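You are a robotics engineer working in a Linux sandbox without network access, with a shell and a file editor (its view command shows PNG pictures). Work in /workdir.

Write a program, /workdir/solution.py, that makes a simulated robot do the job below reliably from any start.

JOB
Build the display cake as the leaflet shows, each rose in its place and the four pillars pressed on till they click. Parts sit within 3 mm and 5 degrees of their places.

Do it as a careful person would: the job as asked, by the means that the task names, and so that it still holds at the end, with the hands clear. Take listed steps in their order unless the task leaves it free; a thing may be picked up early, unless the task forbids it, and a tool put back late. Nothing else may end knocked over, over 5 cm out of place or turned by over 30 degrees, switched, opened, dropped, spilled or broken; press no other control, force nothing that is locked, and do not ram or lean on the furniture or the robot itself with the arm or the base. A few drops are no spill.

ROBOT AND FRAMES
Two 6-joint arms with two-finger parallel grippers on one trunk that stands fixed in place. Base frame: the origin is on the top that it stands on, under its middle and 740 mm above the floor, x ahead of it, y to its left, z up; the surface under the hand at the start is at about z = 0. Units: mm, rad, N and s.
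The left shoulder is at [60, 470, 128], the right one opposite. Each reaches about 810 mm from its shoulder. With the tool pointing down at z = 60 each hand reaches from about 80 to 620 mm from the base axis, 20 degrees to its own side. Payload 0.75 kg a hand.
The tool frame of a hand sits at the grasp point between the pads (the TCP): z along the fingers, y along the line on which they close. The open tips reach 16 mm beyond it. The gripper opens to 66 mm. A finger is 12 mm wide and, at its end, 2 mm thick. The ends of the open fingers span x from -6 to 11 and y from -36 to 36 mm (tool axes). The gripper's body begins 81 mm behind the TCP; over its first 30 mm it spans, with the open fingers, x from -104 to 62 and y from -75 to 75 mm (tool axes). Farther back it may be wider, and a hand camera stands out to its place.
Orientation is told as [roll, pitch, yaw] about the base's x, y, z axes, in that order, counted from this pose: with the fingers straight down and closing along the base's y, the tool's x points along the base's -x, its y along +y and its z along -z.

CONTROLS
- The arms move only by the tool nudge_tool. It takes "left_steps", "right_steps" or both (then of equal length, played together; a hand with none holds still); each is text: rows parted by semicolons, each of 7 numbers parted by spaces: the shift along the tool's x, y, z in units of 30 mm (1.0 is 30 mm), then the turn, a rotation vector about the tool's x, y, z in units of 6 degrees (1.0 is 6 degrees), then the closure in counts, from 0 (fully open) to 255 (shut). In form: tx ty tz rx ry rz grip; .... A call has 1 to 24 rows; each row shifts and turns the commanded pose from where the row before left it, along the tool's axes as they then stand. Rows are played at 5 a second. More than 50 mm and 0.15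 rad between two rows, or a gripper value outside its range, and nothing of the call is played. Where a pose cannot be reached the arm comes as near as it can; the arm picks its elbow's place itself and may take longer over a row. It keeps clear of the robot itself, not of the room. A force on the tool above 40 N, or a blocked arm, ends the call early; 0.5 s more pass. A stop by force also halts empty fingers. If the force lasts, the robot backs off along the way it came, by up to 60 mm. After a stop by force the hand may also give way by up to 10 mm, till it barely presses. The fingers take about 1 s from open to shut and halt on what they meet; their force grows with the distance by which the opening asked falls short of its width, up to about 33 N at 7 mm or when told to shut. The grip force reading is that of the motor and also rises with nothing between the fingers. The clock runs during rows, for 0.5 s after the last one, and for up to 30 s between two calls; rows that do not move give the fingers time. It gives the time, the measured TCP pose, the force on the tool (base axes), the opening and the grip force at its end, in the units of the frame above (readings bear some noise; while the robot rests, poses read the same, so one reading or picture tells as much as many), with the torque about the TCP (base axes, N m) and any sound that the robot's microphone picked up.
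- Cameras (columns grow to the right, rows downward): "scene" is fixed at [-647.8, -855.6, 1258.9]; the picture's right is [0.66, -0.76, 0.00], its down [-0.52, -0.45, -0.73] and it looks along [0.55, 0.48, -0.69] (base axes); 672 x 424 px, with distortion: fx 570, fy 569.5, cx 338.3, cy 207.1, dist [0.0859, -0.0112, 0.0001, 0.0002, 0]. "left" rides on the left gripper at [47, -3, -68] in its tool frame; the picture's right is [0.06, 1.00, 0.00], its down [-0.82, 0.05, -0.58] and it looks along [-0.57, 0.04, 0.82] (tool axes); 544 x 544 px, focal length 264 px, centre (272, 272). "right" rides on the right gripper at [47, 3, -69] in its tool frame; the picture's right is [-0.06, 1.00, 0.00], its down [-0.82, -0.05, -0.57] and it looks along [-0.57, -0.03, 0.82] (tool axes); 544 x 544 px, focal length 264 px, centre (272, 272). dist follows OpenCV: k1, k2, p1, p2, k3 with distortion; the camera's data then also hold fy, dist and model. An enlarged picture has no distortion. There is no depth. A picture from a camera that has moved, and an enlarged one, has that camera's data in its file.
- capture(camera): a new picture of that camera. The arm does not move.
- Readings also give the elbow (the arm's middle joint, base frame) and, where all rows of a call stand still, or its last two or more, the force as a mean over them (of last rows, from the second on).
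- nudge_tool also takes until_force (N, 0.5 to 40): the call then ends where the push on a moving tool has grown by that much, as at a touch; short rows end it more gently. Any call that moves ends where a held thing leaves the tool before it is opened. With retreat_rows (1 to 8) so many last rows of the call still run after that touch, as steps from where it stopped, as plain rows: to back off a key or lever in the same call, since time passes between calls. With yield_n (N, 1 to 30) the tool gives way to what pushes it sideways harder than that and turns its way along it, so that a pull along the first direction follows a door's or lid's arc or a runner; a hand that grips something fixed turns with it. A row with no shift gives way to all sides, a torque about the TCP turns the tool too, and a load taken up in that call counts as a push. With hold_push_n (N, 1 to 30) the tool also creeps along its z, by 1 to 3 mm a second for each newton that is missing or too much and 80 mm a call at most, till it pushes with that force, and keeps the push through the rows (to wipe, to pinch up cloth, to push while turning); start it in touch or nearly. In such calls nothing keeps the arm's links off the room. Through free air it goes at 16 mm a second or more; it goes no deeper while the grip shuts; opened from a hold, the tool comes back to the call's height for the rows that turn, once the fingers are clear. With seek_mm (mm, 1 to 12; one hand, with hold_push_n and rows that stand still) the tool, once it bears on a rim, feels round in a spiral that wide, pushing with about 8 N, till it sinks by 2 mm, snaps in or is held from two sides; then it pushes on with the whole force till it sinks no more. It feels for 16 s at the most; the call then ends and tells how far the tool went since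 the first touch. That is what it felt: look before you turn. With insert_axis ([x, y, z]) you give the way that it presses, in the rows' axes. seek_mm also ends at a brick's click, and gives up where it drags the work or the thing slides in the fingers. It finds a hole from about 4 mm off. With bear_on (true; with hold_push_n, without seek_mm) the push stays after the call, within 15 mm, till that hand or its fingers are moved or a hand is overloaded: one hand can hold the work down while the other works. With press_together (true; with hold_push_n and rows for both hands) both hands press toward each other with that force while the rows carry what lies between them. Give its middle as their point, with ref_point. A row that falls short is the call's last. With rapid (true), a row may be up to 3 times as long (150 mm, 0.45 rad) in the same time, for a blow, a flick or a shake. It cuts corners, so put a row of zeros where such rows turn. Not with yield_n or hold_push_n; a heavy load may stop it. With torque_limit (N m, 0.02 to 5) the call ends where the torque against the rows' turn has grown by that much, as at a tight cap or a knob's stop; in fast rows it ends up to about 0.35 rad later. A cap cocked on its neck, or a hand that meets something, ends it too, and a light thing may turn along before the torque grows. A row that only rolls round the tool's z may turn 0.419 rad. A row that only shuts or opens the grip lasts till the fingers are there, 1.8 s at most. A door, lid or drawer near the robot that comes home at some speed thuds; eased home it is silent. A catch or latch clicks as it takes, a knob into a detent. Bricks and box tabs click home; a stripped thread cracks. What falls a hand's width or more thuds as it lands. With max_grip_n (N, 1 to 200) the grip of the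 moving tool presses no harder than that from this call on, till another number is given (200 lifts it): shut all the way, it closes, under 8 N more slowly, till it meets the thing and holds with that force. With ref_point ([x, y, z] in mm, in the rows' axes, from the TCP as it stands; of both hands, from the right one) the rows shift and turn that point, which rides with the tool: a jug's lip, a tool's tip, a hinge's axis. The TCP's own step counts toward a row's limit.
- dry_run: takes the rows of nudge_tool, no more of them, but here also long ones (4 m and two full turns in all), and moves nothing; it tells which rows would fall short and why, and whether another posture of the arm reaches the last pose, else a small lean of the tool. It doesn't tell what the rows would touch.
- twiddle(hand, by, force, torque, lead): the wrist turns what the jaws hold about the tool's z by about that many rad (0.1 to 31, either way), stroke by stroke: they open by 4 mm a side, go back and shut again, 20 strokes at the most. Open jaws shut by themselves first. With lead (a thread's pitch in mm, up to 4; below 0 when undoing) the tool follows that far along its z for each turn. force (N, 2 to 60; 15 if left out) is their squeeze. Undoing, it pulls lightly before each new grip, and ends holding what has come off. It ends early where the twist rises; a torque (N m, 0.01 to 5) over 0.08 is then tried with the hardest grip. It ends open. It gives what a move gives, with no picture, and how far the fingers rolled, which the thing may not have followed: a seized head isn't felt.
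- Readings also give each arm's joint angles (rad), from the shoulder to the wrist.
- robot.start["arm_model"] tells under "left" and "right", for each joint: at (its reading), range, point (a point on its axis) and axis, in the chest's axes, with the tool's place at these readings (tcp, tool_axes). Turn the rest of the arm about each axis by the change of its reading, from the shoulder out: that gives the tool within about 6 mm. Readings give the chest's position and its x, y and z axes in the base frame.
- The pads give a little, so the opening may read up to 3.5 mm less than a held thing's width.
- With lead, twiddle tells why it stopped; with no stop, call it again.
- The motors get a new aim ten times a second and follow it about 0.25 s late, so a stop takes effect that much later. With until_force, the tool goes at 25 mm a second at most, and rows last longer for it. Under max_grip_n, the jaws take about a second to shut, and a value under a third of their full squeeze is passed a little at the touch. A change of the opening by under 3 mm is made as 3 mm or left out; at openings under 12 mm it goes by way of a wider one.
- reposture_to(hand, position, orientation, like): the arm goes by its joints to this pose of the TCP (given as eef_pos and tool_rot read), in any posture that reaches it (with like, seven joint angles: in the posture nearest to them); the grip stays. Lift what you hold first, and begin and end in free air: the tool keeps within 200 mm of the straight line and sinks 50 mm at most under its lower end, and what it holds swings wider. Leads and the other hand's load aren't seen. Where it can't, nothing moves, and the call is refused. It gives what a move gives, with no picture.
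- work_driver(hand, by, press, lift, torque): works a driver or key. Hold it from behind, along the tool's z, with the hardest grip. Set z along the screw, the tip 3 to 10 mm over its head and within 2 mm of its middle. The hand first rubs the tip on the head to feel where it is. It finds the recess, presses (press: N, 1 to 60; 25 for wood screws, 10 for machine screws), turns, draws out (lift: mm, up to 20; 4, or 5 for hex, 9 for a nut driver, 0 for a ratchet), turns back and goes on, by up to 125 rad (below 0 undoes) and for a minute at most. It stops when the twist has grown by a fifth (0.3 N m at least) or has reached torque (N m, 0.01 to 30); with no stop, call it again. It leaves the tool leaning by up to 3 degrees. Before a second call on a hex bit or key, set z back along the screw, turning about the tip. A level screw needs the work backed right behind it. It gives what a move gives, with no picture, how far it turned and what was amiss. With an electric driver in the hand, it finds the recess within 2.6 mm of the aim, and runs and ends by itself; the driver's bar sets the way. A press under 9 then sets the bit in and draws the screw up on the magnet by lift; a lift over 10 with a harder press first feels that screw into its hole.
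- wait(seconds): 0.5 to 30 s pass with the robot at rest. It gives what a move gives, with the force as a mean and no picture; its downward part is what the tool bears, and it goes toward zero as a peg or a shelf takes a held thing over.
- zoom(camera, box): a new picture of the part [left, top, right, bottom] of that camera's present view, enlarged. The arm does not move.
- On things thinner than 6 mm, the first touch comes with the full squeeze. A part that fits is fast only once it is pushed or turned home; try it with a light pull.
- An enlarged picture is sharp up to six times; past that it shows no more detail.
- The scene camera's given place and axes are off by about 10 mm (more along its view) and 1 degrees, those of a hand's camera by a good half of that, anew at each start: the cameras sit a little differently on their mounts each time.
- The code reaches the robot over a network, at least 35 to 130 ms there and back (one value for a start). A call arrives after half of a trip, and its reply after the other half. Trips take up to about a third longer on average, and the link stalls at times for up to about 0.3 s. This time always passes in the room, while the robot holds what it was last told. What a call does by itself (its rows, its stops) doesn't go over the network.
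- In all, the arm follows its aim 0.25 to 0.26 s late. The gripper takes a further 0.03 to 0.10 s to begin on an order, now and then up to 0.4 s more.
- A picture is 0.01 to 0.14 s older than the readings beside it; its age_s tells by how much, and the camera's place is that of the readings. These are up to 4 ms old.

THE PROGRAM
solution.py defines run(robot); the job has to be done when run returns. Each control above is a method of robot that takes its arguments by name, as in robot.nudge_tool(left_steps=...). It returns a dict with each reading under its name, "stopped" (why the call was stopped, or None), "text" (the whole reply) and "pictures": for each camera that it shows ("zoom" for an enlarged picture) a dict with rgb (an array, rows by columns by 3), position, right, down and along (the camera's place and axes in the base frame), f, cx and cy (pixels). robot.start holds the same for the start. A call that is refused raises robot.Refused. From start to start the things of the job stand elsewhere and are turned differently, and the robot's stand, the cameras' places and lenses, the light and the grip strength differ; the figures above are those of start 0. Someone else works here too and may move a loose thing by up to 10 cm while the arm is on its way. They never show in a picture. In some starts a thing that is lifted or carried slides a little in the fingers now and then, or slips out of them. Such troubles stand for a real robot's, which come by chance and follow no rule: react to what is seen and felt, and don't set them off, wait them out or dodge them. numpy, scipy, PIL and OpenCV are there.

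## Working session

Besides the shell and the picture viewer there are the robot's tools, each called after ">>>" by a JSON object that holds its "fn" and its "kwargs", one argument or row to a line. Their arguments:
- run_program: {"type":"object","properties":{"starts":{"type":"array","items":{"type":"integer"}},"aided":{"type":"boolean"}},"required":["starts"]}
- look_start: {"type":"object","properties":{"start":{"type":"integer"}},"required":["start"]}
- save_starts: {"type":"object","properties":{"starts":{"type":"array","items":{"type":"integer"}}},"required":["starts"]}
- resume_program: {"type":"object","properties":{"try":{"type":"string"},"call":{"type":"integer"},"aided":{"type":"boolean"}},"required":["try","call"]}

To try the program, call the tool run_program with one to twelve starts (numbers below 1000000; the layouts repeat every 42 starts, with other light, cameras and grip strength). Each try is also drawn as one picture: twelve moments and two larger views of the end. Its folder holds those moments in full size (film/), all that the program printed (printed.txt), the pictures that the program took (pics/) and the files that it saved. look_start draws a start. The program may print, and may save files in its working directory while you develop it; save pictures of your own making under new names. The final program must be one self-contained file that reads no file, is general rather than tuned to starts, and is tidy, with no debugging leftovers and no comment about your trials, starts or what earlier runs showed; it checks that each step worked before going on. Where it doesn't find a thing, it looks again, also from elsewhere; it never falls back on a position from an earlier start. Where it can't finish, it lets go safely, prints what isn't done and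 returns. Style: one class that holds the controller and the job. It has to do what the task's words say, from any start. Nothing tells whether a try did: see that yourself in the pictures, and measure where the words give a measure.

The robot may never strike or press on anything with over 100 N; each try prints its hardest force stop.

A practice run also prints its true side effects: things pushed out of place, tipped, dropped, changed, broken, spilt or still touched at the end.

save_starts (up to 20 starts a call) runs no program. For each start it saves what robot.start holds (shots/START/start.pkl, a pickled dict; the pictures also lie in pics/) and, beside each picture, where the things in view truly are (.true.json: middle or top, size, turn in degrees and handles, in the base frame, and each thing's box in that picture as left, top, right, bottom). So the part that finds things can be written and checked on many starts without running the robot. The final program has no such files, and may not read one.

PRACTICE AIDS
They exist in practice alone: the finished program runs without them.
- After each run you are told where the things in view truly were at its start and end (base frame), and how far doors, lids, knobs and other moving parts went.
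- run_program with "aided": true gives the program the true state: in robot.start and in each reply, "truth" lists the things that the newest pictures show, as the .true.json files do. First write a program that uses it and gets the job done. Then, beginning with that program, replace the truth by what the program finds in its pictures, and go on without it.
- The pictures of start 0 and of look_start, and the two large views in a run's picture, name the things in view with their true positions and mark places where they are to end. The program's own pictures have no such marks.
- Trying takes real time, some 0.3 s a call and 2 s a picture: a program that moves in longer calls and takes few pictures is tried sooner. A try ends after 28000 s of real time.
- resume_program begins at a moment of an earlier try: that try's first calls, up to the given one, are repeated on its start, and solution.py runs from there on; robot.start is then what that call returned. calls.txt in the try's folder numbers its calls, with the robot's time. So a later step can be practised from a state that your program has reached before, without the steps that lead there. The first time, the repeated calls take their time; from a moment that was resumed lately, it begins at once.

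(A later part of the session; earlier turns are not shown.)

```bash
cd /workdir; cat src/c_vision.py src/d_finding.py
```

```text
# -------------------------------------------------------------------- vision
# A view is a picture (rgb) with the camera's pose (x right, y down, z along),
# its focal length f and its principal point (centre).

# Colour: hue, hue tolerance, least and most saturation, least and most value.
COLOURS = {
    "table": (185, 35, 0.22, 1.0, 8, 255),
    "white": (0, 180, 0.0, 0.22, 28, 255),
    "pearl": (35, 180, 0.0, 0.35, 28, 255),
    "brown": (8, 24, 0.22, 0.66, 14, 170),
    "red": (354, 16, 0.62, 1.0, 14, 255),
    "pink": (335, 22, 0.22, 0.68, 35, 255),
    "yellow": (52, 22, 0.5, 1.0, 20, 255),
    "gold": (52, 32, 0.3, 1.0, 20, 255),
    "board": (65, 45, 0.25, 1.0, 14, 255),
    "wood": (38, 24, 0.14, 0.68, 40, 255),
    "green": (115, 42, 0.3, 1.0, 10, 200),
    "hole": (0, 180, 0.0, 1.0, 0, 75),
}


def hsv(rgb):
    return cv2.cvtColor(np.ascontiguousarray(rgb, np.float32), cv2.COLOR_RGB2HSV)


def has_colour(image, colour):
    """Which pixels of an HSV image have the named colour."""
    hue, tolerance, pale, strong, dark, bright = COLOURS[colour]
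    h, s, v = np.moveaxis(image, -1, 0)
    if colour in ("gold", "wood"):
        pale = np.where(v > 235, 0.03, pale)
    return ((abs((h - hue + 180) % 360 - 180) <= tolerance) & (s >= pale) & (s <= strong)
            & (v >= dark) & (v <= bright + (bright == 255) * 99))


def project(view, points):
    """Pixels and depths of points."""
    local = (points - view.pose[:3, 3]) @ view.pose[:3, :3]
    depth = np.maximum(local[..., Z], 2.0)
    return view.centre + view.f * local[..., :2] / depth[..., None], depth


def on_level(view, pixels, height):
    """Where the rays of pixels meet a level plane; rays that miss it end far away."""
    pixels = np.asarray(pixels, float)
    rays = np.concatenate([(pixels - view.centre) / view.f, np.ones_like(pixels[..., :1])], -1) @ view.pose[:3, :3].T
    return view.pose[:3, 3] + rays * (height - view.pose[Z, 3]) / np.minimum(rays[..., Z:], -1e-3)


def sample(image, pixels):
    """Image values at pixels (rows, columns, 2)."""
    pixels = (pixels - 0.5).astype(np.float32)
    return cv2.remap(image, pixels[..., 0], pixels[..., 1], cv2.INTER_LINEAR, borderMode=cv2.BORDER_REPLICATE)


def lookup(image, pixels):
    rows, columns = image.shape[:2]
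    return image[np.clip(pixels[..., 1], 0, rows - 1).astype(int), np.clip(pixels[..., 0], 0, columns - 1).astype(int)]


def covers(shape, eye):
    """For each pair of pieces, whether the first is in front of the second as seen from a point."""
    middles, halves = np.array([p.middle for p in shape]), np.array([p.half for p in shape])
    rise, distance = middles[:, None, Z] - middles[:, Z], length(middles[:, :2] - eye[:2]) - halves[:, X]
    stacked = abs(rise) >= halves[:, None, Z] + halves[:, Z] - 0.5
    tops = middles[:, Z] + halves[:, Z]
    return np.where(stacked, (rise > 0) == (eye[Z] > np.minimum(tops[:, None], tops)), distance[:, None] < distance)


def draw(view, shape, pose):
    """Index of the piece seen at each pixel (-1: none), and each piece's outline points."""
    labels, outlines = np.full(view.rgb.shape[:2], -1), []
    in_front = np.c_[covers(shape, (inverse(pose) @ view.pose)[:3, 3]), np.ones(len(shape), bool)]
    for index, solid in enumerate(shape):
        pixels, depth = project(view, carry(pose, solid.points))
        pixels = np.clip(pixels, -3e4, 3e4)
        hull = cv2.convexHull(pixels.astype(np.float32), returnPoints=False)[:, 0]
        outlines.append(solid.points[hull])
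        low, high = np.clip([pixels.min(0), pixels.max(0) + 1], 0, len(labels)).astype(int)
        window = labels[low[Y]:high[Y], low[X]:high[X]]
        if window.size and depth.max() > 2:
            filled = cv2.fillConvexPoly(np.zeros(window.shape, np.uint8),
                                        np.round((pixels[hull] - low - 0.5) * 16).astype(np.int32), 1, shift=4)
            window[(filled > 0) & in_front[index, window]] = index
    return labels, outlines


def outline_points(view, shape, pose):
    """Points of a shape's visible outline, with outward picture normals and piece indices."""
    labels, outlines = draw(view, shape, pose)
    colours = np.array([p.colour for p in shape] + ["background"])
    found = []
    for index, corners in enumerate(outlines):
        corners = np.vstack([corners, corners[:1]])
        pixels = project(view, carry(pose, corners))[0]
        way = np.r_[0, np.cumsum(length(np.diff(pixels, axis=0)) + 1e-6)]
        count = int(np.clip(way[-1] / 5, 16, 110))
        at = np.interp((np.arange(count) + 0.5) / count * way[-1], way, np.arange(len(way)))
        side, part = at.astype(int), (at % 1)[:, None]
        points = corners[side] * (1 - part) + corners[side + 1] * part
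        spots = project(view, carry(pose, points))[0]
        normals = unit(pixels[side + 1] - pixels[side])[:, ::-1] * (1, -1)
        normals *= np.sign(np.sum(normals * (spots - pixels.mean(0)), 1))[:, None]
        outside = lookup(labels, spots + 2.5 * normals)
        keep = ((lookup(labels, spots - 1.5 * normals) == index) & (colours[index] != "none")
                & (colours[outside] != colours[index]) & (colours[outside] != "none")
                & (spots.min(1) > 4) & (spots.max(1) < len(labels) - 4) & ~lookup(view.hidden, spots))
        found.append((points[keep], normals[keep], np.full(keep.sum(), index)))
    return [np.concatenate(column) for column in zip(*found)]


def find_edges(view, shape, pose, reach):
    """Looks for the picture's edges within reach (mm) of a shape's outline."""
    points, normals, pieces = outline_points(view, shape, pose)
    spots, depth = project(view, carry(pose, points))
    slack = np.array([p.slack for p in shape])[pieces]
    edges = Record(view=view, points=points, normals=normals, pieces=pieces, slack=slack, spots=spots,
                   size=depth / view.f, found=np.zeros(len(points), bool))
    if not len(points):
        return edges
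    steps, side = np.arange(-20, 21), 4
    step = np.maximum((reach + slack) / edges.size / 14, 0.5)
    line = spots[:, None] + (steps * step[:, None])[..., None] * normals[:, None]
    along = (normals[:, ::-1] * (1, -1) * step[:, None])[:, None]
    profile = sum(sample(view.rgb, line + k * along) for k in (-1.5, 0, 1.5)) / 3
    tones, inside = hsv(profile), np.zeros(profile.shape[:2], bool)
    for index in set(pieces):
        inside[pieces == index] = has_colour(tones[pieces == index], shape[index].colour)
    soft = np.log(profile + 25)
    change = soft[:, side + 1:1 - side] - soft[:, side - 1:-side - 1]
    contrast = length(change - 0.7 * change.mean(-1, keepdims=True))
    score = (np.minimum(contrast, 0.15 + 0.2 * contrast) * inside[:, :-2 * side]
             * np.where(inside[:, 2 * side:], 0.35, 1) * np.exp(-0.5 * (steps[side:-side] / 14) ** 2))
    best, rows = score.argmax(1), np.arange(len(points))
    window = profile[rows[:, None], best[:, None] + np.arange(2 * side + 1)] ** 2.2
    span = window[:, :1] - window[:, -1:]
    share = np.clip(np.sum((window - window[:, -1:]) * span, -1) / (np.sum(span ** 2, -1) + 1e-9), 0, 1)
    edges.spots = spots + ((steps[best] + share.sum(1) - 0.5) * step)[:, None] * normals
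    edges.found = (score[rows, best] > 0.015) & ~lookup(view.hidden, edges.spots)
    return edges


def edge_gaps(edges, pose):
    """Distances (mm) between a shape's outline and the edges found for it."""
    spots = project(edges.view, carry(pose, edges.points))[0]
    return np.sum((spots - edges.spots) * edges.normals, 1) * edges.size


def fit_pose(views, shape, pose, spread, reaches=(4, 2, 1, 0.6)):
    """Fits a shape's pose to views.

    spread tells how far the pose may be off: along and about the base's axes.
    Returns the pose and the share of its outline that lies on edges.
    """
    middle = shift(*middle_of(shape, pose))
    centred, spread, step = inverse(middle) @ pose, np.asarray(spread, float), np.zeros(6)

    def moved(x):
        return middle @ twist(x * spread) @ centred

    def residuals(x):
        return np.concatenate([(edge_gaps(e, moved(x)) / n)[e.found] for e, n in zip(edges, noise)])

    for reach in reaches:
        edges = [find_edges(view, shape, moved(step), reach) for view in views]
        noise = [0.2 * reach + 0.3 * e.size + e.slack for e in edges]
        for _ in range(5):
            gaps = residuals(step)
            slopes = np.stack([residuals(step + d) - gaps for d in np.eye(6) * 1e-3], 1) * 1e3
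            weighted = slopes.T * (0.3 / (1 + gaps ** 2))
            step = step - np.linalg.solve(weighted @ slopes + np.eye(6), weighted @ gaps + step)
    total = sum(len(e.points) for e in edges)
    return moved(step), np.sum(abs(residuals(step)) < 2) / max(total, 20)



def camera_pose(picture):
    pose = shift(*picture["position"])
    axes = np.stack([picture["right"], picture["down"], picture["along"]], 1)
    pose[:3, :3] = Rotation.from_matrix(axes).as_matrix()
    return pose


def heading(pose):
    return np.arctan2(pose[Y, X], pose[X, X])


def tilt_of(pose):
    return np.arccos(np.clip(pose[Z, Z], -1, 1)) / DEG


def standing(pose):
    """The pose set level on the table, with its place and heading kept."""
    return shift(*pose[:2, 3]) @ turn(Z, heading(pose))


def blobs(mask, least):
    """The connected patches of a mask with at least that many pixels, largest first."""
    labels = ndimage.label(mask)[0]
    sizes = np.bincount(labels.ravel())
    return [labels == i for i in np.argsort(-sizes) if i and sizes[i] >= least]


def pixels_of(mask):
    return np.argwhere(mask)[:, ::-1] + 0.5


def spot_cake(view, last_pose, brightness):
    """A first guess of the cake's pose, from its bright plate and sockets on the dark icing."""
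    smooth = cv2.GaussianBlur(view.rgb, (0, 0), 1)
    icing, patches = smooth[..., 0] > 1.06 * smooth[..., 1], []
    for patch in blobs(has_colour(hsv(smooth), "white") & (smooth.min(2) > brightness) & ~view.hidden, 12)[:20]:
        patch = ndimage.binary_fill_holes(patch)
        away = cv2.distanceTransform((~patch).astype(np.uint8), cv2.DIST_L2, 3)
        rim = (away > 2.5) & (away < 5) & ~view.hidden
        if rim.any() and icing[rim].mean() > 0.55:
            patches.append((patch, (away > 0) & (away < 1.5) & ~view.hidden))
    if not patches or patches[0][0].sum() < 1500:
        return None
    rim = on_level(view, pixels_of(patches[0][1]), PLATE_TOP)[:, :2]
    *middle, radius = least_squares(lambda c: length(rim - c[:2]) - c[2], [*rim.mean(0), PLATE_RADIUS],
                                    loss="cauchy", f_scale=2).x
    scale = (PLATE_RADIUS + 0.5) / radius
    spots = [(on_level(view, pixels_of(p).mean(0), TIER_TOP)[:2] - middle) * scale for p, _ in patches[1:]]
    if last_pose is None:
        headings, needed = np.arange(-180, 180) * DEG, 3
    else:
        headings, needed = heading(last_pose) + np.arange(-10, 11) * DEG, 2
    sockets = carry(turn(Z, headings), np.c_[SOCKETS, np.zeros(3)])[..., :2]
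    misses = np.minimum(length(sockets[:, :, None] - np.array([(0, 0)] + spots)).min(2), 9)
    best = misses.sum(1).argmin()
    if np.sum(misses[best] < 9) < needed:
        return None
    eye = view.pose[:3, 3]
    return shift(*(eye + (np.r_[middle, PLATE_TOP] - eye) * scale)) @ shift(z=-PLATE_TOP) @ turn(Z, headings[best])


def measure_cake(view, last_pose):
    """The bare cake's pose as one view shows it, or None."""
    guesses = [spot_cake(view, last_pose, brightness) for brightness in (55, 100, 150, 200)]
    fits = [fit_pose([view], SHAPES["bottom tier"], guess, (30, 30, 30, 0.1, 0.1, 0.1), (9, 6, 4, 2, 1, 1))
            for guess in guesses if guess is not None]
    pose, quality = max(fits, key=lambda fit: fit[1], default=(None, 0))
    return pose if quality > 0.6 else None


def white_balance(view, cake_pose):
    """Gains that make the cake's white plate neutral."""
    colours = view.rgb[(draw(view, SHAPES["bottom tier"], cake_pose)[0] == 3) & ~view.hidden]
    colours = colours[colours.max(1) <= max(243, np.percentile(colours.max(1), 3))]
    white = np.median(colours / colours.mean(1, keepdims=True), 0)
    return (1 / white).astype(np.float32)


def crop(view, point, width, size=96):
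    """A small view of width (mm) round a point."""
    pixel, depth = project(view, point)
    scale = size * depth / (width * view.f)
    matrix = np.c_[np.eye(2) * scale, size / 2 - 0.5 - (pixel - 0.5) * scale]
    smooth = cv2.GaussianBlur(view.rgb, (0, 0), max(0.4 / scale, 0.5))
    hidden = cv2.warpAffine(view.hidden.astype(np.uint8), matrix, (size, size), flags=cv2.INTER_NEAREST, borderValue=1)
    return Record(pose=view.pose, f=view.f * scale, centre=(view.centre - pixel) * scale + size / 2,
                  rgb=cv2.warpAffine(smooth, matrix, (size, size)), hidden=hidden > 0)


def colour_match(view, kind, pose):
    """How well a thing's colours match a small view, for each shift of its image."""
    shape, tones = SHAPES[kind], hsv(view.rgb)
    labels = draw(view, shape, pose)[0]
    colours = np.array([p.colour for p in shape] + ["background"])[labels]
    band = ndimage.binary_dilation(labels >= 0, iterations=4) & (labels < 0)
    foreign = 0.6 * has_colour(tones, LOOSE[kind].colour) + 0.4 * ~has_colour(tones, "table")
    pairs = [(np.where(view.hidden, 0, -foreign), 1.0 * band)]
    for colour in {p.colour for p in shape}:
        votes = np.where(has_colour(tones, colour), 1, -0.5 * has_colour(tones, "table"))
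        pairs.append((np.where(view.hidden, 0.25, votes), 1.0 * (colours == colour)))
    return sum(cv2.filter2D(votes, -1, template, borderType=cv2.BORDER_CONSTANT)
               for votes, template in pairs) / max(np.sum(labels >= 0), 1)


def shows(view, shape, pose):
    """Whether a view has a free sight of most of a thing."""
    small = crop(view, middle_of(shape, pose), 1.8 * span_of(shape), 32)
    covered = draw(small, shape, pose)[0] >= 0
    return covered.sum() > 20 and small.hidden[covered].mean() < 0.4


def judge(views, kind, pose, spread):
    """Fits a guessed pose to views; the score (up to 1) joins outline and colours."""
    shape = SHAPES[kind]
    pose, quality = fit_pose(views, shape, pose, spread, (5, 3, 2, 1, 0.7))
    smalls = [crop(view, middle_of(shape, pose), 1.8 * span_of(shape)) for view in views]
    match = np.mean([colour_match(small, kind, pose)[48, 48] for small in smalls])
    is_usual = abs(tilt_of(pose) - LOOSE[kind].tilts[0]) < 10
    return Record(kind=kind, pose=pose, score=0.6 * match + 0.4 * quality + 0.06 * is_usual)


def guesses_near(view, kind, point, level):
    """For each way in which a thing can rest, its likeliest pose near a point, with the colour match."""
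    shape = SHAPES[kind]
    small, found = crop(view, point, 2.4 * span_of(shape)), []
    for tilt in LOOSE[kind].tilts:
        guesses = []
        for rest in resting(kind, tilt):
            height = level + middle_of(shape, rest)[Z]
            match = colour_match(small, kind, shift(*on_level(small, (48, 48), height)[:2], level) @ rest)
            best = np.array(np.unravel_index(match.argmax(), match.shape))[::-1]
            guesses.append((match.max(), shift(*on_level(small, best, height)[:2], level) @ rest))
        found += sorted(guesses, key=lambda guess: -guess[0])[:3]
    found.sort(key=lambda guess: -guess[0])
    return [guess for guess in found if guess[0] > found[0][0] - 0.2]


def spot(view, others, kind, level, allowed):
    """The things of a kind that a view shows resting at a level, at points that are allowed.

    Each guess also has to agree with those of the other views that show it.
    """
    shape, found = SHAPES[kind], []
    coloured = has_colour(hsv(cv2.GaussianBlur(view.rgb, (0, 0), 0.8)), LOOSE[kind].colour)
    coloured = ndimage.binary_opening(coloured & ~view.hidden, iterations=2)
    pixels = pixels_of(coloured)
    coloured[coloured] = allowed(on_level(view, pixels, level + 10))
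    patches = blobs(coloured, 40)[:10]
    while patches:
        patch = patches.pop(0)
        point = on_level(view, pixels_of(patch).mean(0), level + 15)
        if not 0.05 < patch.sum() * (project(view, point)[1] / view.f / span_of(shape)) ** 2 < 5:
            continue
        guesses = guesses_near(view, kind, point, level)
        views = [view] + [other for other in others if shows(other, shape, guesses[0][1])][:2]
        fits = [judge(views, kind, pose, ON_SURFACE) for match, pose in guesses if match > 0.35]
        best = max(fits, key=lambda fit: fit.score, default=None)
        if best and best.score > 0.5:
            found.append(best)
            covered = ndimage.binary_dilation(draw(view, shape, best.pose)[0] >= 0, iterations=3)
            patches += blobs(patch & ~covered, 40) if np.any(patch & covered) else []
    return found


ON_SURFACE = (10, 10, 1.0, 0.02, 0.02, 0.4)


def table_limits(views):
    """The least and the most x and y of the table top in these views."""
    points = []
    for view in views:
        top = ndimage.binary_opening(has_colour(hsv(view.rgb), "table") & ~view.hidden, iterations=3)
        points += [on_level(view, pixels_of(patch)[::7], 0) for patch in blobs(top, 4000)]
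    cells = np.unique(np.vstack(points)[:, :2] // 10 * 10 + 5, axis=0)
    cells = cells[abs(cells).max(1) < 900]
    lines = [np.unique(column, return_counts=True) for column in cells.T]
    return np.array([(values[counts > 12].min(), values[counts > 12].max()) for values, counts in lines]).T


def spot_leaflet(views, low, high):
    """The leaflet's pose, from the line along which it stands on the table between two x."""
    feet = []
    for view in views:
        tones = hsv(view.rgb)
        paper = ndimage.binary_opening(has_colour(tones, "white") & (tones[..., 2] > 60) & ~view.hidden, iterations=2)
        table = ndimage.binary_opening(has_colour(tones, "table"), iterations=2)
        feet.append(on_level(view, pixels_of(paper & ndimage.binary_dilation(table, iterations=8)), 0))
    feet = np.vstack(feet)
    feet, best = feet[(feet[:, X] > low) & (feet[:, X] < high)], (0, None)
    for angle in np.arange(-30, 31) * DEG:
        local = carry(turn(Z, -angle), feet)
        taken, xs, ys = np.histogram2d(local[:, X], local[:, Y], (np.arange(0, 900, 6), np.arange(-900, 900, 10)))
        support = ndimage.uniform_filter1d(1.0 * (taken > 0), 42, axis=1)
        i, j = np.unravel_index(support.argmax(), support.shape)
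        if support[i, j] > best[0]:
            best = support[i, j], turn(Z, angle) @ shift(xs[i], ys[j]) @ turn(Y, LEAFLET_LEAN)
    if best[0] < 0.5:
        return None
    return fit_pose(views, SHAPES["leaflet"][:1], best[1], (15, 40, 0.5, 0.002, 0.002, 0.05), (30, 15, 8, 4, 3))[0]


def read_rose_order(view, leaflet):
    """The small roses from left to right, as the leaflet's view from above draws them."""
    across, up = np.meshgrid(np.arange(-5, -205, -0.25), np.arange(110, 6, -0.25))
    page = sample(view.rgb, project(view, carry(leaflet, np.stack([0 * up, across, up], -1)))[0])
    ink = ndimage.binary_opening(~has_colour(hsv(page), "white"), iterations=2)
    for patch in blobs(ndimage.binary_opening(ndimage.binary_fill_holes(ink), iterations=6), 8000):
        middle, radius = cv2.minEnclosingCircle(pixels_of(patch).astype(np.float32))
        if patch.sum() < 0.85 * np.pi * radius ** 2:
            continue
        votes = []
        for x, y in SOCKETS:
            icon = middle + (np.array([-y, -x]) + np.stack(np.meshgrid(*[np.arange(-8, 9)] * 2), -1)) * radius / 125
            tones = hsv(sample(page, icon))
            votes.append({kind: has_colour(tones, LOOSE[kind].colour).mean() for kind in SMALL_ROSES})
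        order = [max(vote, key=vote.get) for vote in votes]
        if len(set(order)) == 3:
            return order
    return None
```

```bash
cd /workdir; cat src/e_motion.py
```

```text
# ---------------------------------------------------------------- controller


class CakeBuilder:
    """Drives the two arms and builds the cake."""

    def __init__(self, robot):
        self.robot = robot
        self.random = np.random.default_rng(0)
        self.errors = {hand: np.zeros(17) for hand in HANDS}
        self.joints, self.opening, self.force = {}, {}, {}
        self.note(robot.start)
        self.command = dict(self.joints)
        self.trim = {hand: np.zeros(6) for hand in HANDS}
        self.closure = dict.fromkeys(HANDS, 0)
        self.held = dict.fromkeys(HANDS)
        self.mount = {hand: inverse(arm_links(hand, self.joints[hand])[2])
                      @ camera_pose(robot.start["pictures"][hand]) for hand in HANDS}
        self.balance = {hand: np.ones(3, np.float32) for hand in HANDS}
        self.table = np.array([(-100.0, -560.0), (600.0, 560.0)])
        self.things = [thing("trunk", np.eye(4), TRUNK), thing("arm bases", np.eye(4), ARM_BASES)]
        self.cake, self.built = None, []
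        self.claim = dict.fromkeys(HANDS)
        self.lens = {hand: robot.start["pictures"][hand] for hand in HANDS}

    # --- the arms as read and as they truly stand

    def note(self, reply):
        for hand in HANDS:
            tool = shift(*reply[hand + "_eef_pos"])
            tool[:3, :3] = Rotation.from_euler("xyz", reply[hand + "_tool_rot"]).as_matrix()
            self.joints[hand] = arm_joints(hand, tool @ DOWN)
            self.opening[hand] = reply[hand + "_opening"]
            self.force[hand] = np.array(reply[hand + "_contact_force"], float)
        self.reply = reply

    def base_error(self, hand):
        shoulder = shift(*SHOULDER[hand])
        return shoulder @ twist(np.r_[self.errors[hand][6:11], 0]) @ inverse(shoulder)

    def links(self, hand, joints=None):
        """True poses of upper arm, forearm and tool at these joint readings."""
        joints = self.joints[hand] if joints is None else joints
        base = self.base_error(hand)
        return [base @ link for link in arm_links(hand, joints + self.errors[hand][:6])]

    def tool(self, hand, joints=None):
        return self.links(hand, joints)[2]

    def eye(self, hand):
        """The camera's true pose in the tool frame."""
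        return self.mount[hand] @ twist(self.errors[hand][11:])

    def joints_for(self, hand, tool):
        """Joint readings at which the tool truly has these pose(s)."""
        joints = arm_joints(hand, inverse(self.base_error(hand)) @ tool) - self.errors[hand][:6]
        joints[..., (3, 5)] = (joints[..., (3, 5)] + np.pi) % (2 * np.pi) - np.pi
        return joints

    # --- collisions

    def balls(self, hand, joints=None, opening=None, load=None):
        """Centres (..., n, 3) and radii of balls that fill an arm: load, fingers, hand, links."""
        upper, fore, tool = self.links(hand, joints)
        fingers = finger_balls(self.opening[hand] if opening is None else opening)
        groups = [(tool, fingers), (tool, HAND_BALLS), (fore, FORE_BALLS), (upper, UPPER_BALLS)]
        load = load or self.held[hand]
        if load:
            groups.insert(0, (tool @ load.pose, shape_balls(load.shape)))
        return (np.concatenate([carry(pose, b[:, :3]) for pose, b in groups], -2),
                np.concatenate([b[:, 3] + 4 * (b[:, 3] > 12) for _, b in groups]))

    def thing_gaps(self, centres, radii, skip=()):
        """For each piece of each thing, how far each set of balls (n, balls, 3) is from it."""
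        gaps = []
        for item in self.things:
            if among(item, skip):
                continue
            local = carry(inverse(item.pose), centres)
            low = np.min([p.middle - p.half for p in item.shape], 0) - FAR
            high = np.max([p.middle + p.half for p in item.shape], 0) + FAR
            rows, columns = np.nonzero(np.all((local > low - radii[:, None]) & (local < high + radii[:, None]), -1))
            for solid in item.shape if len(rows) else ():
                gap = np.full(len(centres), FAR)
                np.minimum.at(gap, rows, depth_outside(solid, local[rows, columns]) - radii[columns])
                gaps.append(gap)
        return gaps

    def other_balls(self, hand):
        """Balls that fill the other arm, also in the postures that it is about to take."""
        other = OTHER[hand]
        joints = np.vstack([self.joints[other]] + (self.claim[other] or []))
        centres, radii = self.balls(other, joints)
        return centres.reshape(-1, 3), np.tile(radii, len(joints))

    def gaps(self, hand, joints, opening=None, load=None, skip=()):
        """Distances (obstacles, n) from the arm at joints (n, 6) to the table and all else."""
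        centres, radii = self.balls(hand, joints, opening, load)
        walls = np.minimum(self.table[1, :2] - centres[..., :2], centres[..., Y:Z] - self.table[0, Y]).min(-1)
        gaps = [(centres[..., Z] - radii).min(1), (walls - radii).min(1) - 5]
        gaps += self.thing_gaps(centres, radii, skip)
        links = len(FORE_BALLS) + len(UPPER_BALLS)
        own = length(centres[:, :-links - 3, None] - centres[:, None, -links:])
        gaps.append((own - radii[:-links - 3, None] - radii[-links:]).min((1, 2)) + 8)
        others, sizes = self.other_balls(hand)
        apart = cdist(centres.reshape(-1, 3), others) - sizes
        gaps = np.array(gaps + [(apart.min(1).reshape(len(joints), -1) - radii).min(1) - 5])
        gaps[1, np.any((joints < JOINT_LOW) | (joints > JOINT_HIGH), 1)] = -1
        return gaps

    def strain(self, hand, tools, least=1.0, **options):
        """How awkward each tool pose is; infinite where it is out of reach or collides."""
        joints = self.joints_for(hand, tools).reshape(-1, 6)
        room = np.minimum(joints - JOINT_LOW, JOINT_HIGH - joints)
        cost, inside = np.full(len(joints), np.inf), room.min(1) > 0.015
        if inside.any():
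            gaps = self.gaps(hand, joints[inside], **options)
            awkward = (np.sum(np.maximum(1 - gaps / 16, 0) ** 2, 0) * 2
                       + np.sum(np.maximum(1 - room[inside] / 0.25, 0) ** 2, 1)
                       + 0.1 * joints[inside, 3] ** 2 + 0.03 * joints[inside, 5] ** 2)
            cost[inside] = np.where(gaps.min(0) >= least, awkward, np.inf)
        return cost.reshape(tools.shape[:-2])

    # --- motion

    def rows(self, hand, path):
        poses = arm_links(hand, np.vstack([self.command[hand], path]))[2]
        steps = untwist(inverse(poses[:-1]) @ poses[1:]) / np.repeat([30, 6 * DEG], 3)
        return {hand + "_steps": "; ".join(" ".join(f"{v:.5f}" for v in step) + f" {self.closure[hand]}"
                                           for step in steps)}

    def joint_line(self, hand, first, last, step):
        """Joint angles from first to last, with the tool moving about step (mm) between them."""
        probes = self.tool(hand, np.linspace(first, last, 9))
        moves = untwist(inverse(probes[:-1]) @ probes[1:])
        way = 8 * max(length(moves[:, :3]).max(), 260 * length(moves[:, 3:]).max())
        count = int(max(way, 220 * abs(last - first).max()) / step) + 1
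        return np.linspace(first, last, count + 1)[1:]

    def play(self, hand, path, **options):
        """Plays commanded joint angles; tells whether the arm got through them."""
        for start in range(0, len(path), 24):
            rows = path[start:start + 24]
            self.note(self.robot.nudge_tool(**self.rows(hand, rows), **options))
            self.command[hand] = rows[-1]
            if self.reply["stopped"] or "out of reach" in self.reply["text"]:
                self.command[hand], self.trim[hand] = self.joints[hand], np.zeros(6)
                return False
        return True

    def drive(self, hand, joints, step=30):
        """Moves the joints in a straight line to these readings."""
        return self.play(hand, self.joint_line(hand, self.command[hand], joints + self.trim[hand], step))

    def steer(self, hand, tool, step=12):
        """One short, straight move to a tool pose, allowing for the joints' friction."""
        now, goal = self.tool(hand), self.joints_for(hand, tool)
        count = int(length(untwist(inverse(now) @ tool) * (1, 1, 1, 200, 200, 200)) / step) + 1
        lead = self.trim[hand] + JOINT_FRICTION * np.tanh((goal - self.joints[hand]) / 0.002)
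        done = self.play(hand, self.joints_for(hand, between(now, tool, count)) + lead)
        if done:
            self.trim[hand] = self.trim[hand] + 0.7 * np.clip(goal - self.joints[hand], -0.02, 0.02)
        return done

    def settle(self, hand, tool, within=0.6):
        """Steers to a tool pose until the tool is within that many mm of it."""
        for _ in range(10):
            if length(untwist(inverse(self.tool(hand)) @ tool) * (1, 1, 1, 30, 30, 30)) < within:
                break
            if not self.steer(hand, tool):
                return False
        return True

    def route(self, hand, goal):
        """Joint angles of the corners of a free way to the goal, or None."""
        start = self.joints[hand]
        ends = np.array([start, goal])
        tools = self.tool(hand, ends)
        at_ends = self.gaps(hand, ends) - 1
        raised = self.joints_for(hand, shift(z=[[30], [70], [130], [200]]) @ tools).reshape(-1, 6)
        raised = np.clip(raised, JOINT_LOW + 0.02, JOINT_HIGH - 0.02)
        for count in (0, 40, 200):
            scattered = start + (goal - start) * self.random.random((count, 1))
            scattered += self.random.normal((0, -0.3, 0, 0, 0, 0), (0.4, 0.35, 0.4, 0.4, 0.4, 0.4), (count, 6))
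            nodes = np.vstack([raised, scattered])
            nodes = np.vstack([ends, nodes[self.gaps(hand, nodes).min(0) > 12]])
            costs = cdist(nodes * JOINT_WEIGHT, nodes * JOINT_WEIGHT) + 0.15
            free = set()
            for _ in range(60):
                before, chain = dijkstra(costs, indices=0, return_predecessors=True)[1], [1]
                while chain[0] > 0:
                    chain.insert(0, before[chain[0]])
                if chain[0] < 0:
                    break
                for a, b in set(zip(chain, chain[1:])) - free:
                    line = self.joint_line(hand, nodes[a], nodes[b], 12)
                    away = cdist(self.tool(hand, line)[:, :3, 3], tools[:, :3, 3])
                    gaps = self.gaps(hand, line)
                    if (np.any(gaps.min(0) < np.minimum((at_ends.min(0) + 0.2 * away).min(1), 22))
                            or np.any(gaps[0] < np.minimum((at_ends[0] + 0.5 * away).min(1), 90))):
                        costs[a, b] = costs[b, a] = 0
                        break
                    free.add((a, b))
                else:
                    return nodes[chain[1:]]
        return None

    def travel(self, hand, tool):
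        """Takes the tool to a pose by a free way; tells whether it got there."""
        corners = self.route(hand, self.joints_for(hand, tool))
        if corners is None:
            return False
        return all(self.drive(hand, joints, 20 if self.held[hand] else 32) for joints in corners)

    def grip(self, hand, opening, force=200):
        self.closure[hand] = int(np.clip(255 * (1 - opening / FULL_OPENING), 0, 255))
        self.play(hand, np.array([self.command[hand]] * 2), max_grip_n=force)

    def rest(self, seconds=1.5):
        self.note(self.robot.wait(seconds=seconds))

    def park(self, hand):
        """Draws a hand back over its own side of the table, well above everything."""
        swing, reach, height = grid([20, 0, 35], [260, 220, 300], [330, 380])
        swing = SIDE[hand] * swing * DEG
        tools = shift(*SHOULDER[hand][:2], height) @ turn(Z, swing) @ shift(x=reach) @ DOWN
        if length(tools[:, :3, 3] - self.tool(hand)[:3, 3]).min() < 25:
            return True
        order = np.argsort(self.strain(hand, tools, 15))
        return any(self.travel(hand, tool) for tool in tools[order[:3]])

    # --- pictures

    def look(self, hand, point=None, width=None):
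        """A view from a hand's camera: all of it, or enlarged to width (mm) round a point."""
        lens, pose = self.lens[hand], self.tool(hand) @ self.eye(hand)
        size = len(lens["rgb"])
        pixel, half = (0, 0), size // 2
        if point is not None:
            camera = Record(pose=pose, f=lens["f"], centre=np.array([lens["cx"], lens["cy"]]))
            pixel, depth = project(camera, point)
            half = int(np.clip(width / 2 * camera.f / depth, 46, half))
        u, v = (int(p) for p in np.clip(pixel, half, size - half))
        picture = self.robot.zoom(camera=hand, box=[u - half, v - half, u + half, v + half])["pictures"]["zoom"]
        return Record(hand=hand, joints=dict(self.joints), openings=dict(self.opening), pose=pose, f=picture["f"],
                      centre=np.array([picture["cx"], picture["cy"]]), rgb=picture["rgb"] * self.balance[hand])

    def mask(self, view, point=None, skip=()):
        """The view with a mark on what the arms and the known things hide of a point, or else on all that they cover."""
        hidden = np.zeros(view.rgb.shape[:2], np.uint8)
        eye, bodies = view.pose[:3, 3], []
        for hand in HANDS:
            centres, radii = self.balls(hand, view.joints[hand])
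            pixels, depths = project(view, centres)
            seen = (depths > 1.2 * radii + 4) & (radii > 12) & (abs(pixels).max(1) < 2e4)
            if point is not None:
                seen &= length(centres - eye) - radii < length(point - eye) + 5
            sizes = radii * view.f * length(centres - eye) / depths ** 2
            for pixel, size in zip(pixels[seen], sizes[seen]):
                cv2.circle(hidden, tuple(int(p) for p in pixel), int(size), 1, -1)
            tool, held = self.tool(hand, view.joints[hand]), self.held[hand]
            bodies.append((finger_shape(view.openings[hand] - 1), tool))
            if held and not among(held, skip):
                bodies.append((held.shape, tool @ held.pose))
        for item in self.things:
            if among(item, skip):
                continue
            shape = item.shape
            if point is not None:
                way = carry(inverse(item.pose), [point, point + unit(eye - point)])
                shape = [p for p in shape if np.diff(depth_outside(p, way))[0] < 0]
            bodies += [(shape, item.pose)] if shape else []
        for shape, pose in bodies:
            hidden[draw(view, shape, pose)[0] >= 0] = 1
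        return Record(**{**vars(view), "hidden": cv2.dilate(hidden, np.ones((5, 5), np.uint8)) > 0})

    def aims(self, hand, point, distance, elevation, azimuth, roll, pitch):
        """Tool poses from which the camera sees a point (angles in degrees)."""
        return (shift(*point) @ turn(Z, azimuth * DEG) @ turn(Y, (elevation - 90) * DEG) @ shift(z=distance) @ DOWN
                @ turn(Z, (90 + roll) * DEG) @ turn(X, pitch * DEG) @ inverse(self.eye(hand)))

    # --- calibration

    def calibrate(self, hand, sightings):
        """Looks at the cake from many postures and learns the arm's errors from that."""
        low, high = (190, 30, -180, -70, -8), (380, 88, 180, 70, 14)
        drawn = self.random.uniform(low, high, (1500, 5)).T
        tools = self.aims(hand, self.cake.pose[:3, 3] + (0, 0, 70), *drawn)
        tools = tools[self.strain(hand, tools, 25) < 1.2]
        postures, chosen = self.joints_for(hand, tools), [self.joints[hand]]
        for _ in range(CALIBRATION_VIEWS):
            chosen.append(postures[cdist(postures * POSTURE_WEIGHT, np.array(chosen) * POSTURE_WEIGHT).min(1).argmax()])
        tools = list(self.tool(hand, np.array(chosen[1:])))
        while tools:
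            away = length((self.joints_for(hand, np.array(tools)) - self.joints[hand]) * JOINT_WEIGHT)
            if self.travel(hand, tools.pop(away.argmin())):
                self.rest(0.6)
                known = sum(s.hand == hand for s in sightings) > 2
                self.sight_cake(self.look(hand, self.cake.pose[:3, 3] + (0, 0, 60), 280 if known else 350), sightings)
        return sum(s.hand == hand for s in sightings) >= 5

    def sight_cake(self, view, sightings):
        """Measures the cake in a view and brings arms and cake into line with all such views."""
        view = self.mask(view, skip=self.things)
        pose = measure_cake(view, self.cake and self.cake.pose)
        if pose is None:
            return
        if not any(s.hand == view.hand for s in sightings):
            self.balance[view.hand] = white_balance(view, pose)
        if not self.cake:
            self.cake = thing("bottom tier", standing(pose))
        sightings.append(Record(hand=view.hand, joints=view.joints[view.hand], cake=inverse(view.pose) @ pose))
        start, top = self.cake.pose, shift(z=PLATE_TOP)

        def residuals(x):
            self.errors = dict(zip(HANDS, x[:34].reshape(2, 17) * ERROR_SPREAD))
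            self.cake.pose = start @ shift(x[34], x[35]) @ turn(Z, x[36] / 100)
            gaps = [x[:34]]
            for hand in {s.hand for s in sightings}:
                joints, cakes = map(np.array, zip(*[(s.joints, s.cake) for s in sightings if s.hand == hand]))
                off = untwist(inverse(self.cake.pose @ top) @ self.tool(hand, joints) @ self.eye(hand) @ cakes @ top)
                off = (off / (0.25, 0.25, 0.3, 0.002, 0.002, 0.0015)).ravel()
                gaps.append(off / (1 + off ** 2 / 9) ** 0.25)
            return np.concatenate(gaps)

        guess = np.r_[np.ravel([self.errors[hand] / ERROR_SPREAD for hand in HANDS]), 0, 0, 0]
        residuals(least_squares(residuals, guess, max_nfev=12).x)
```

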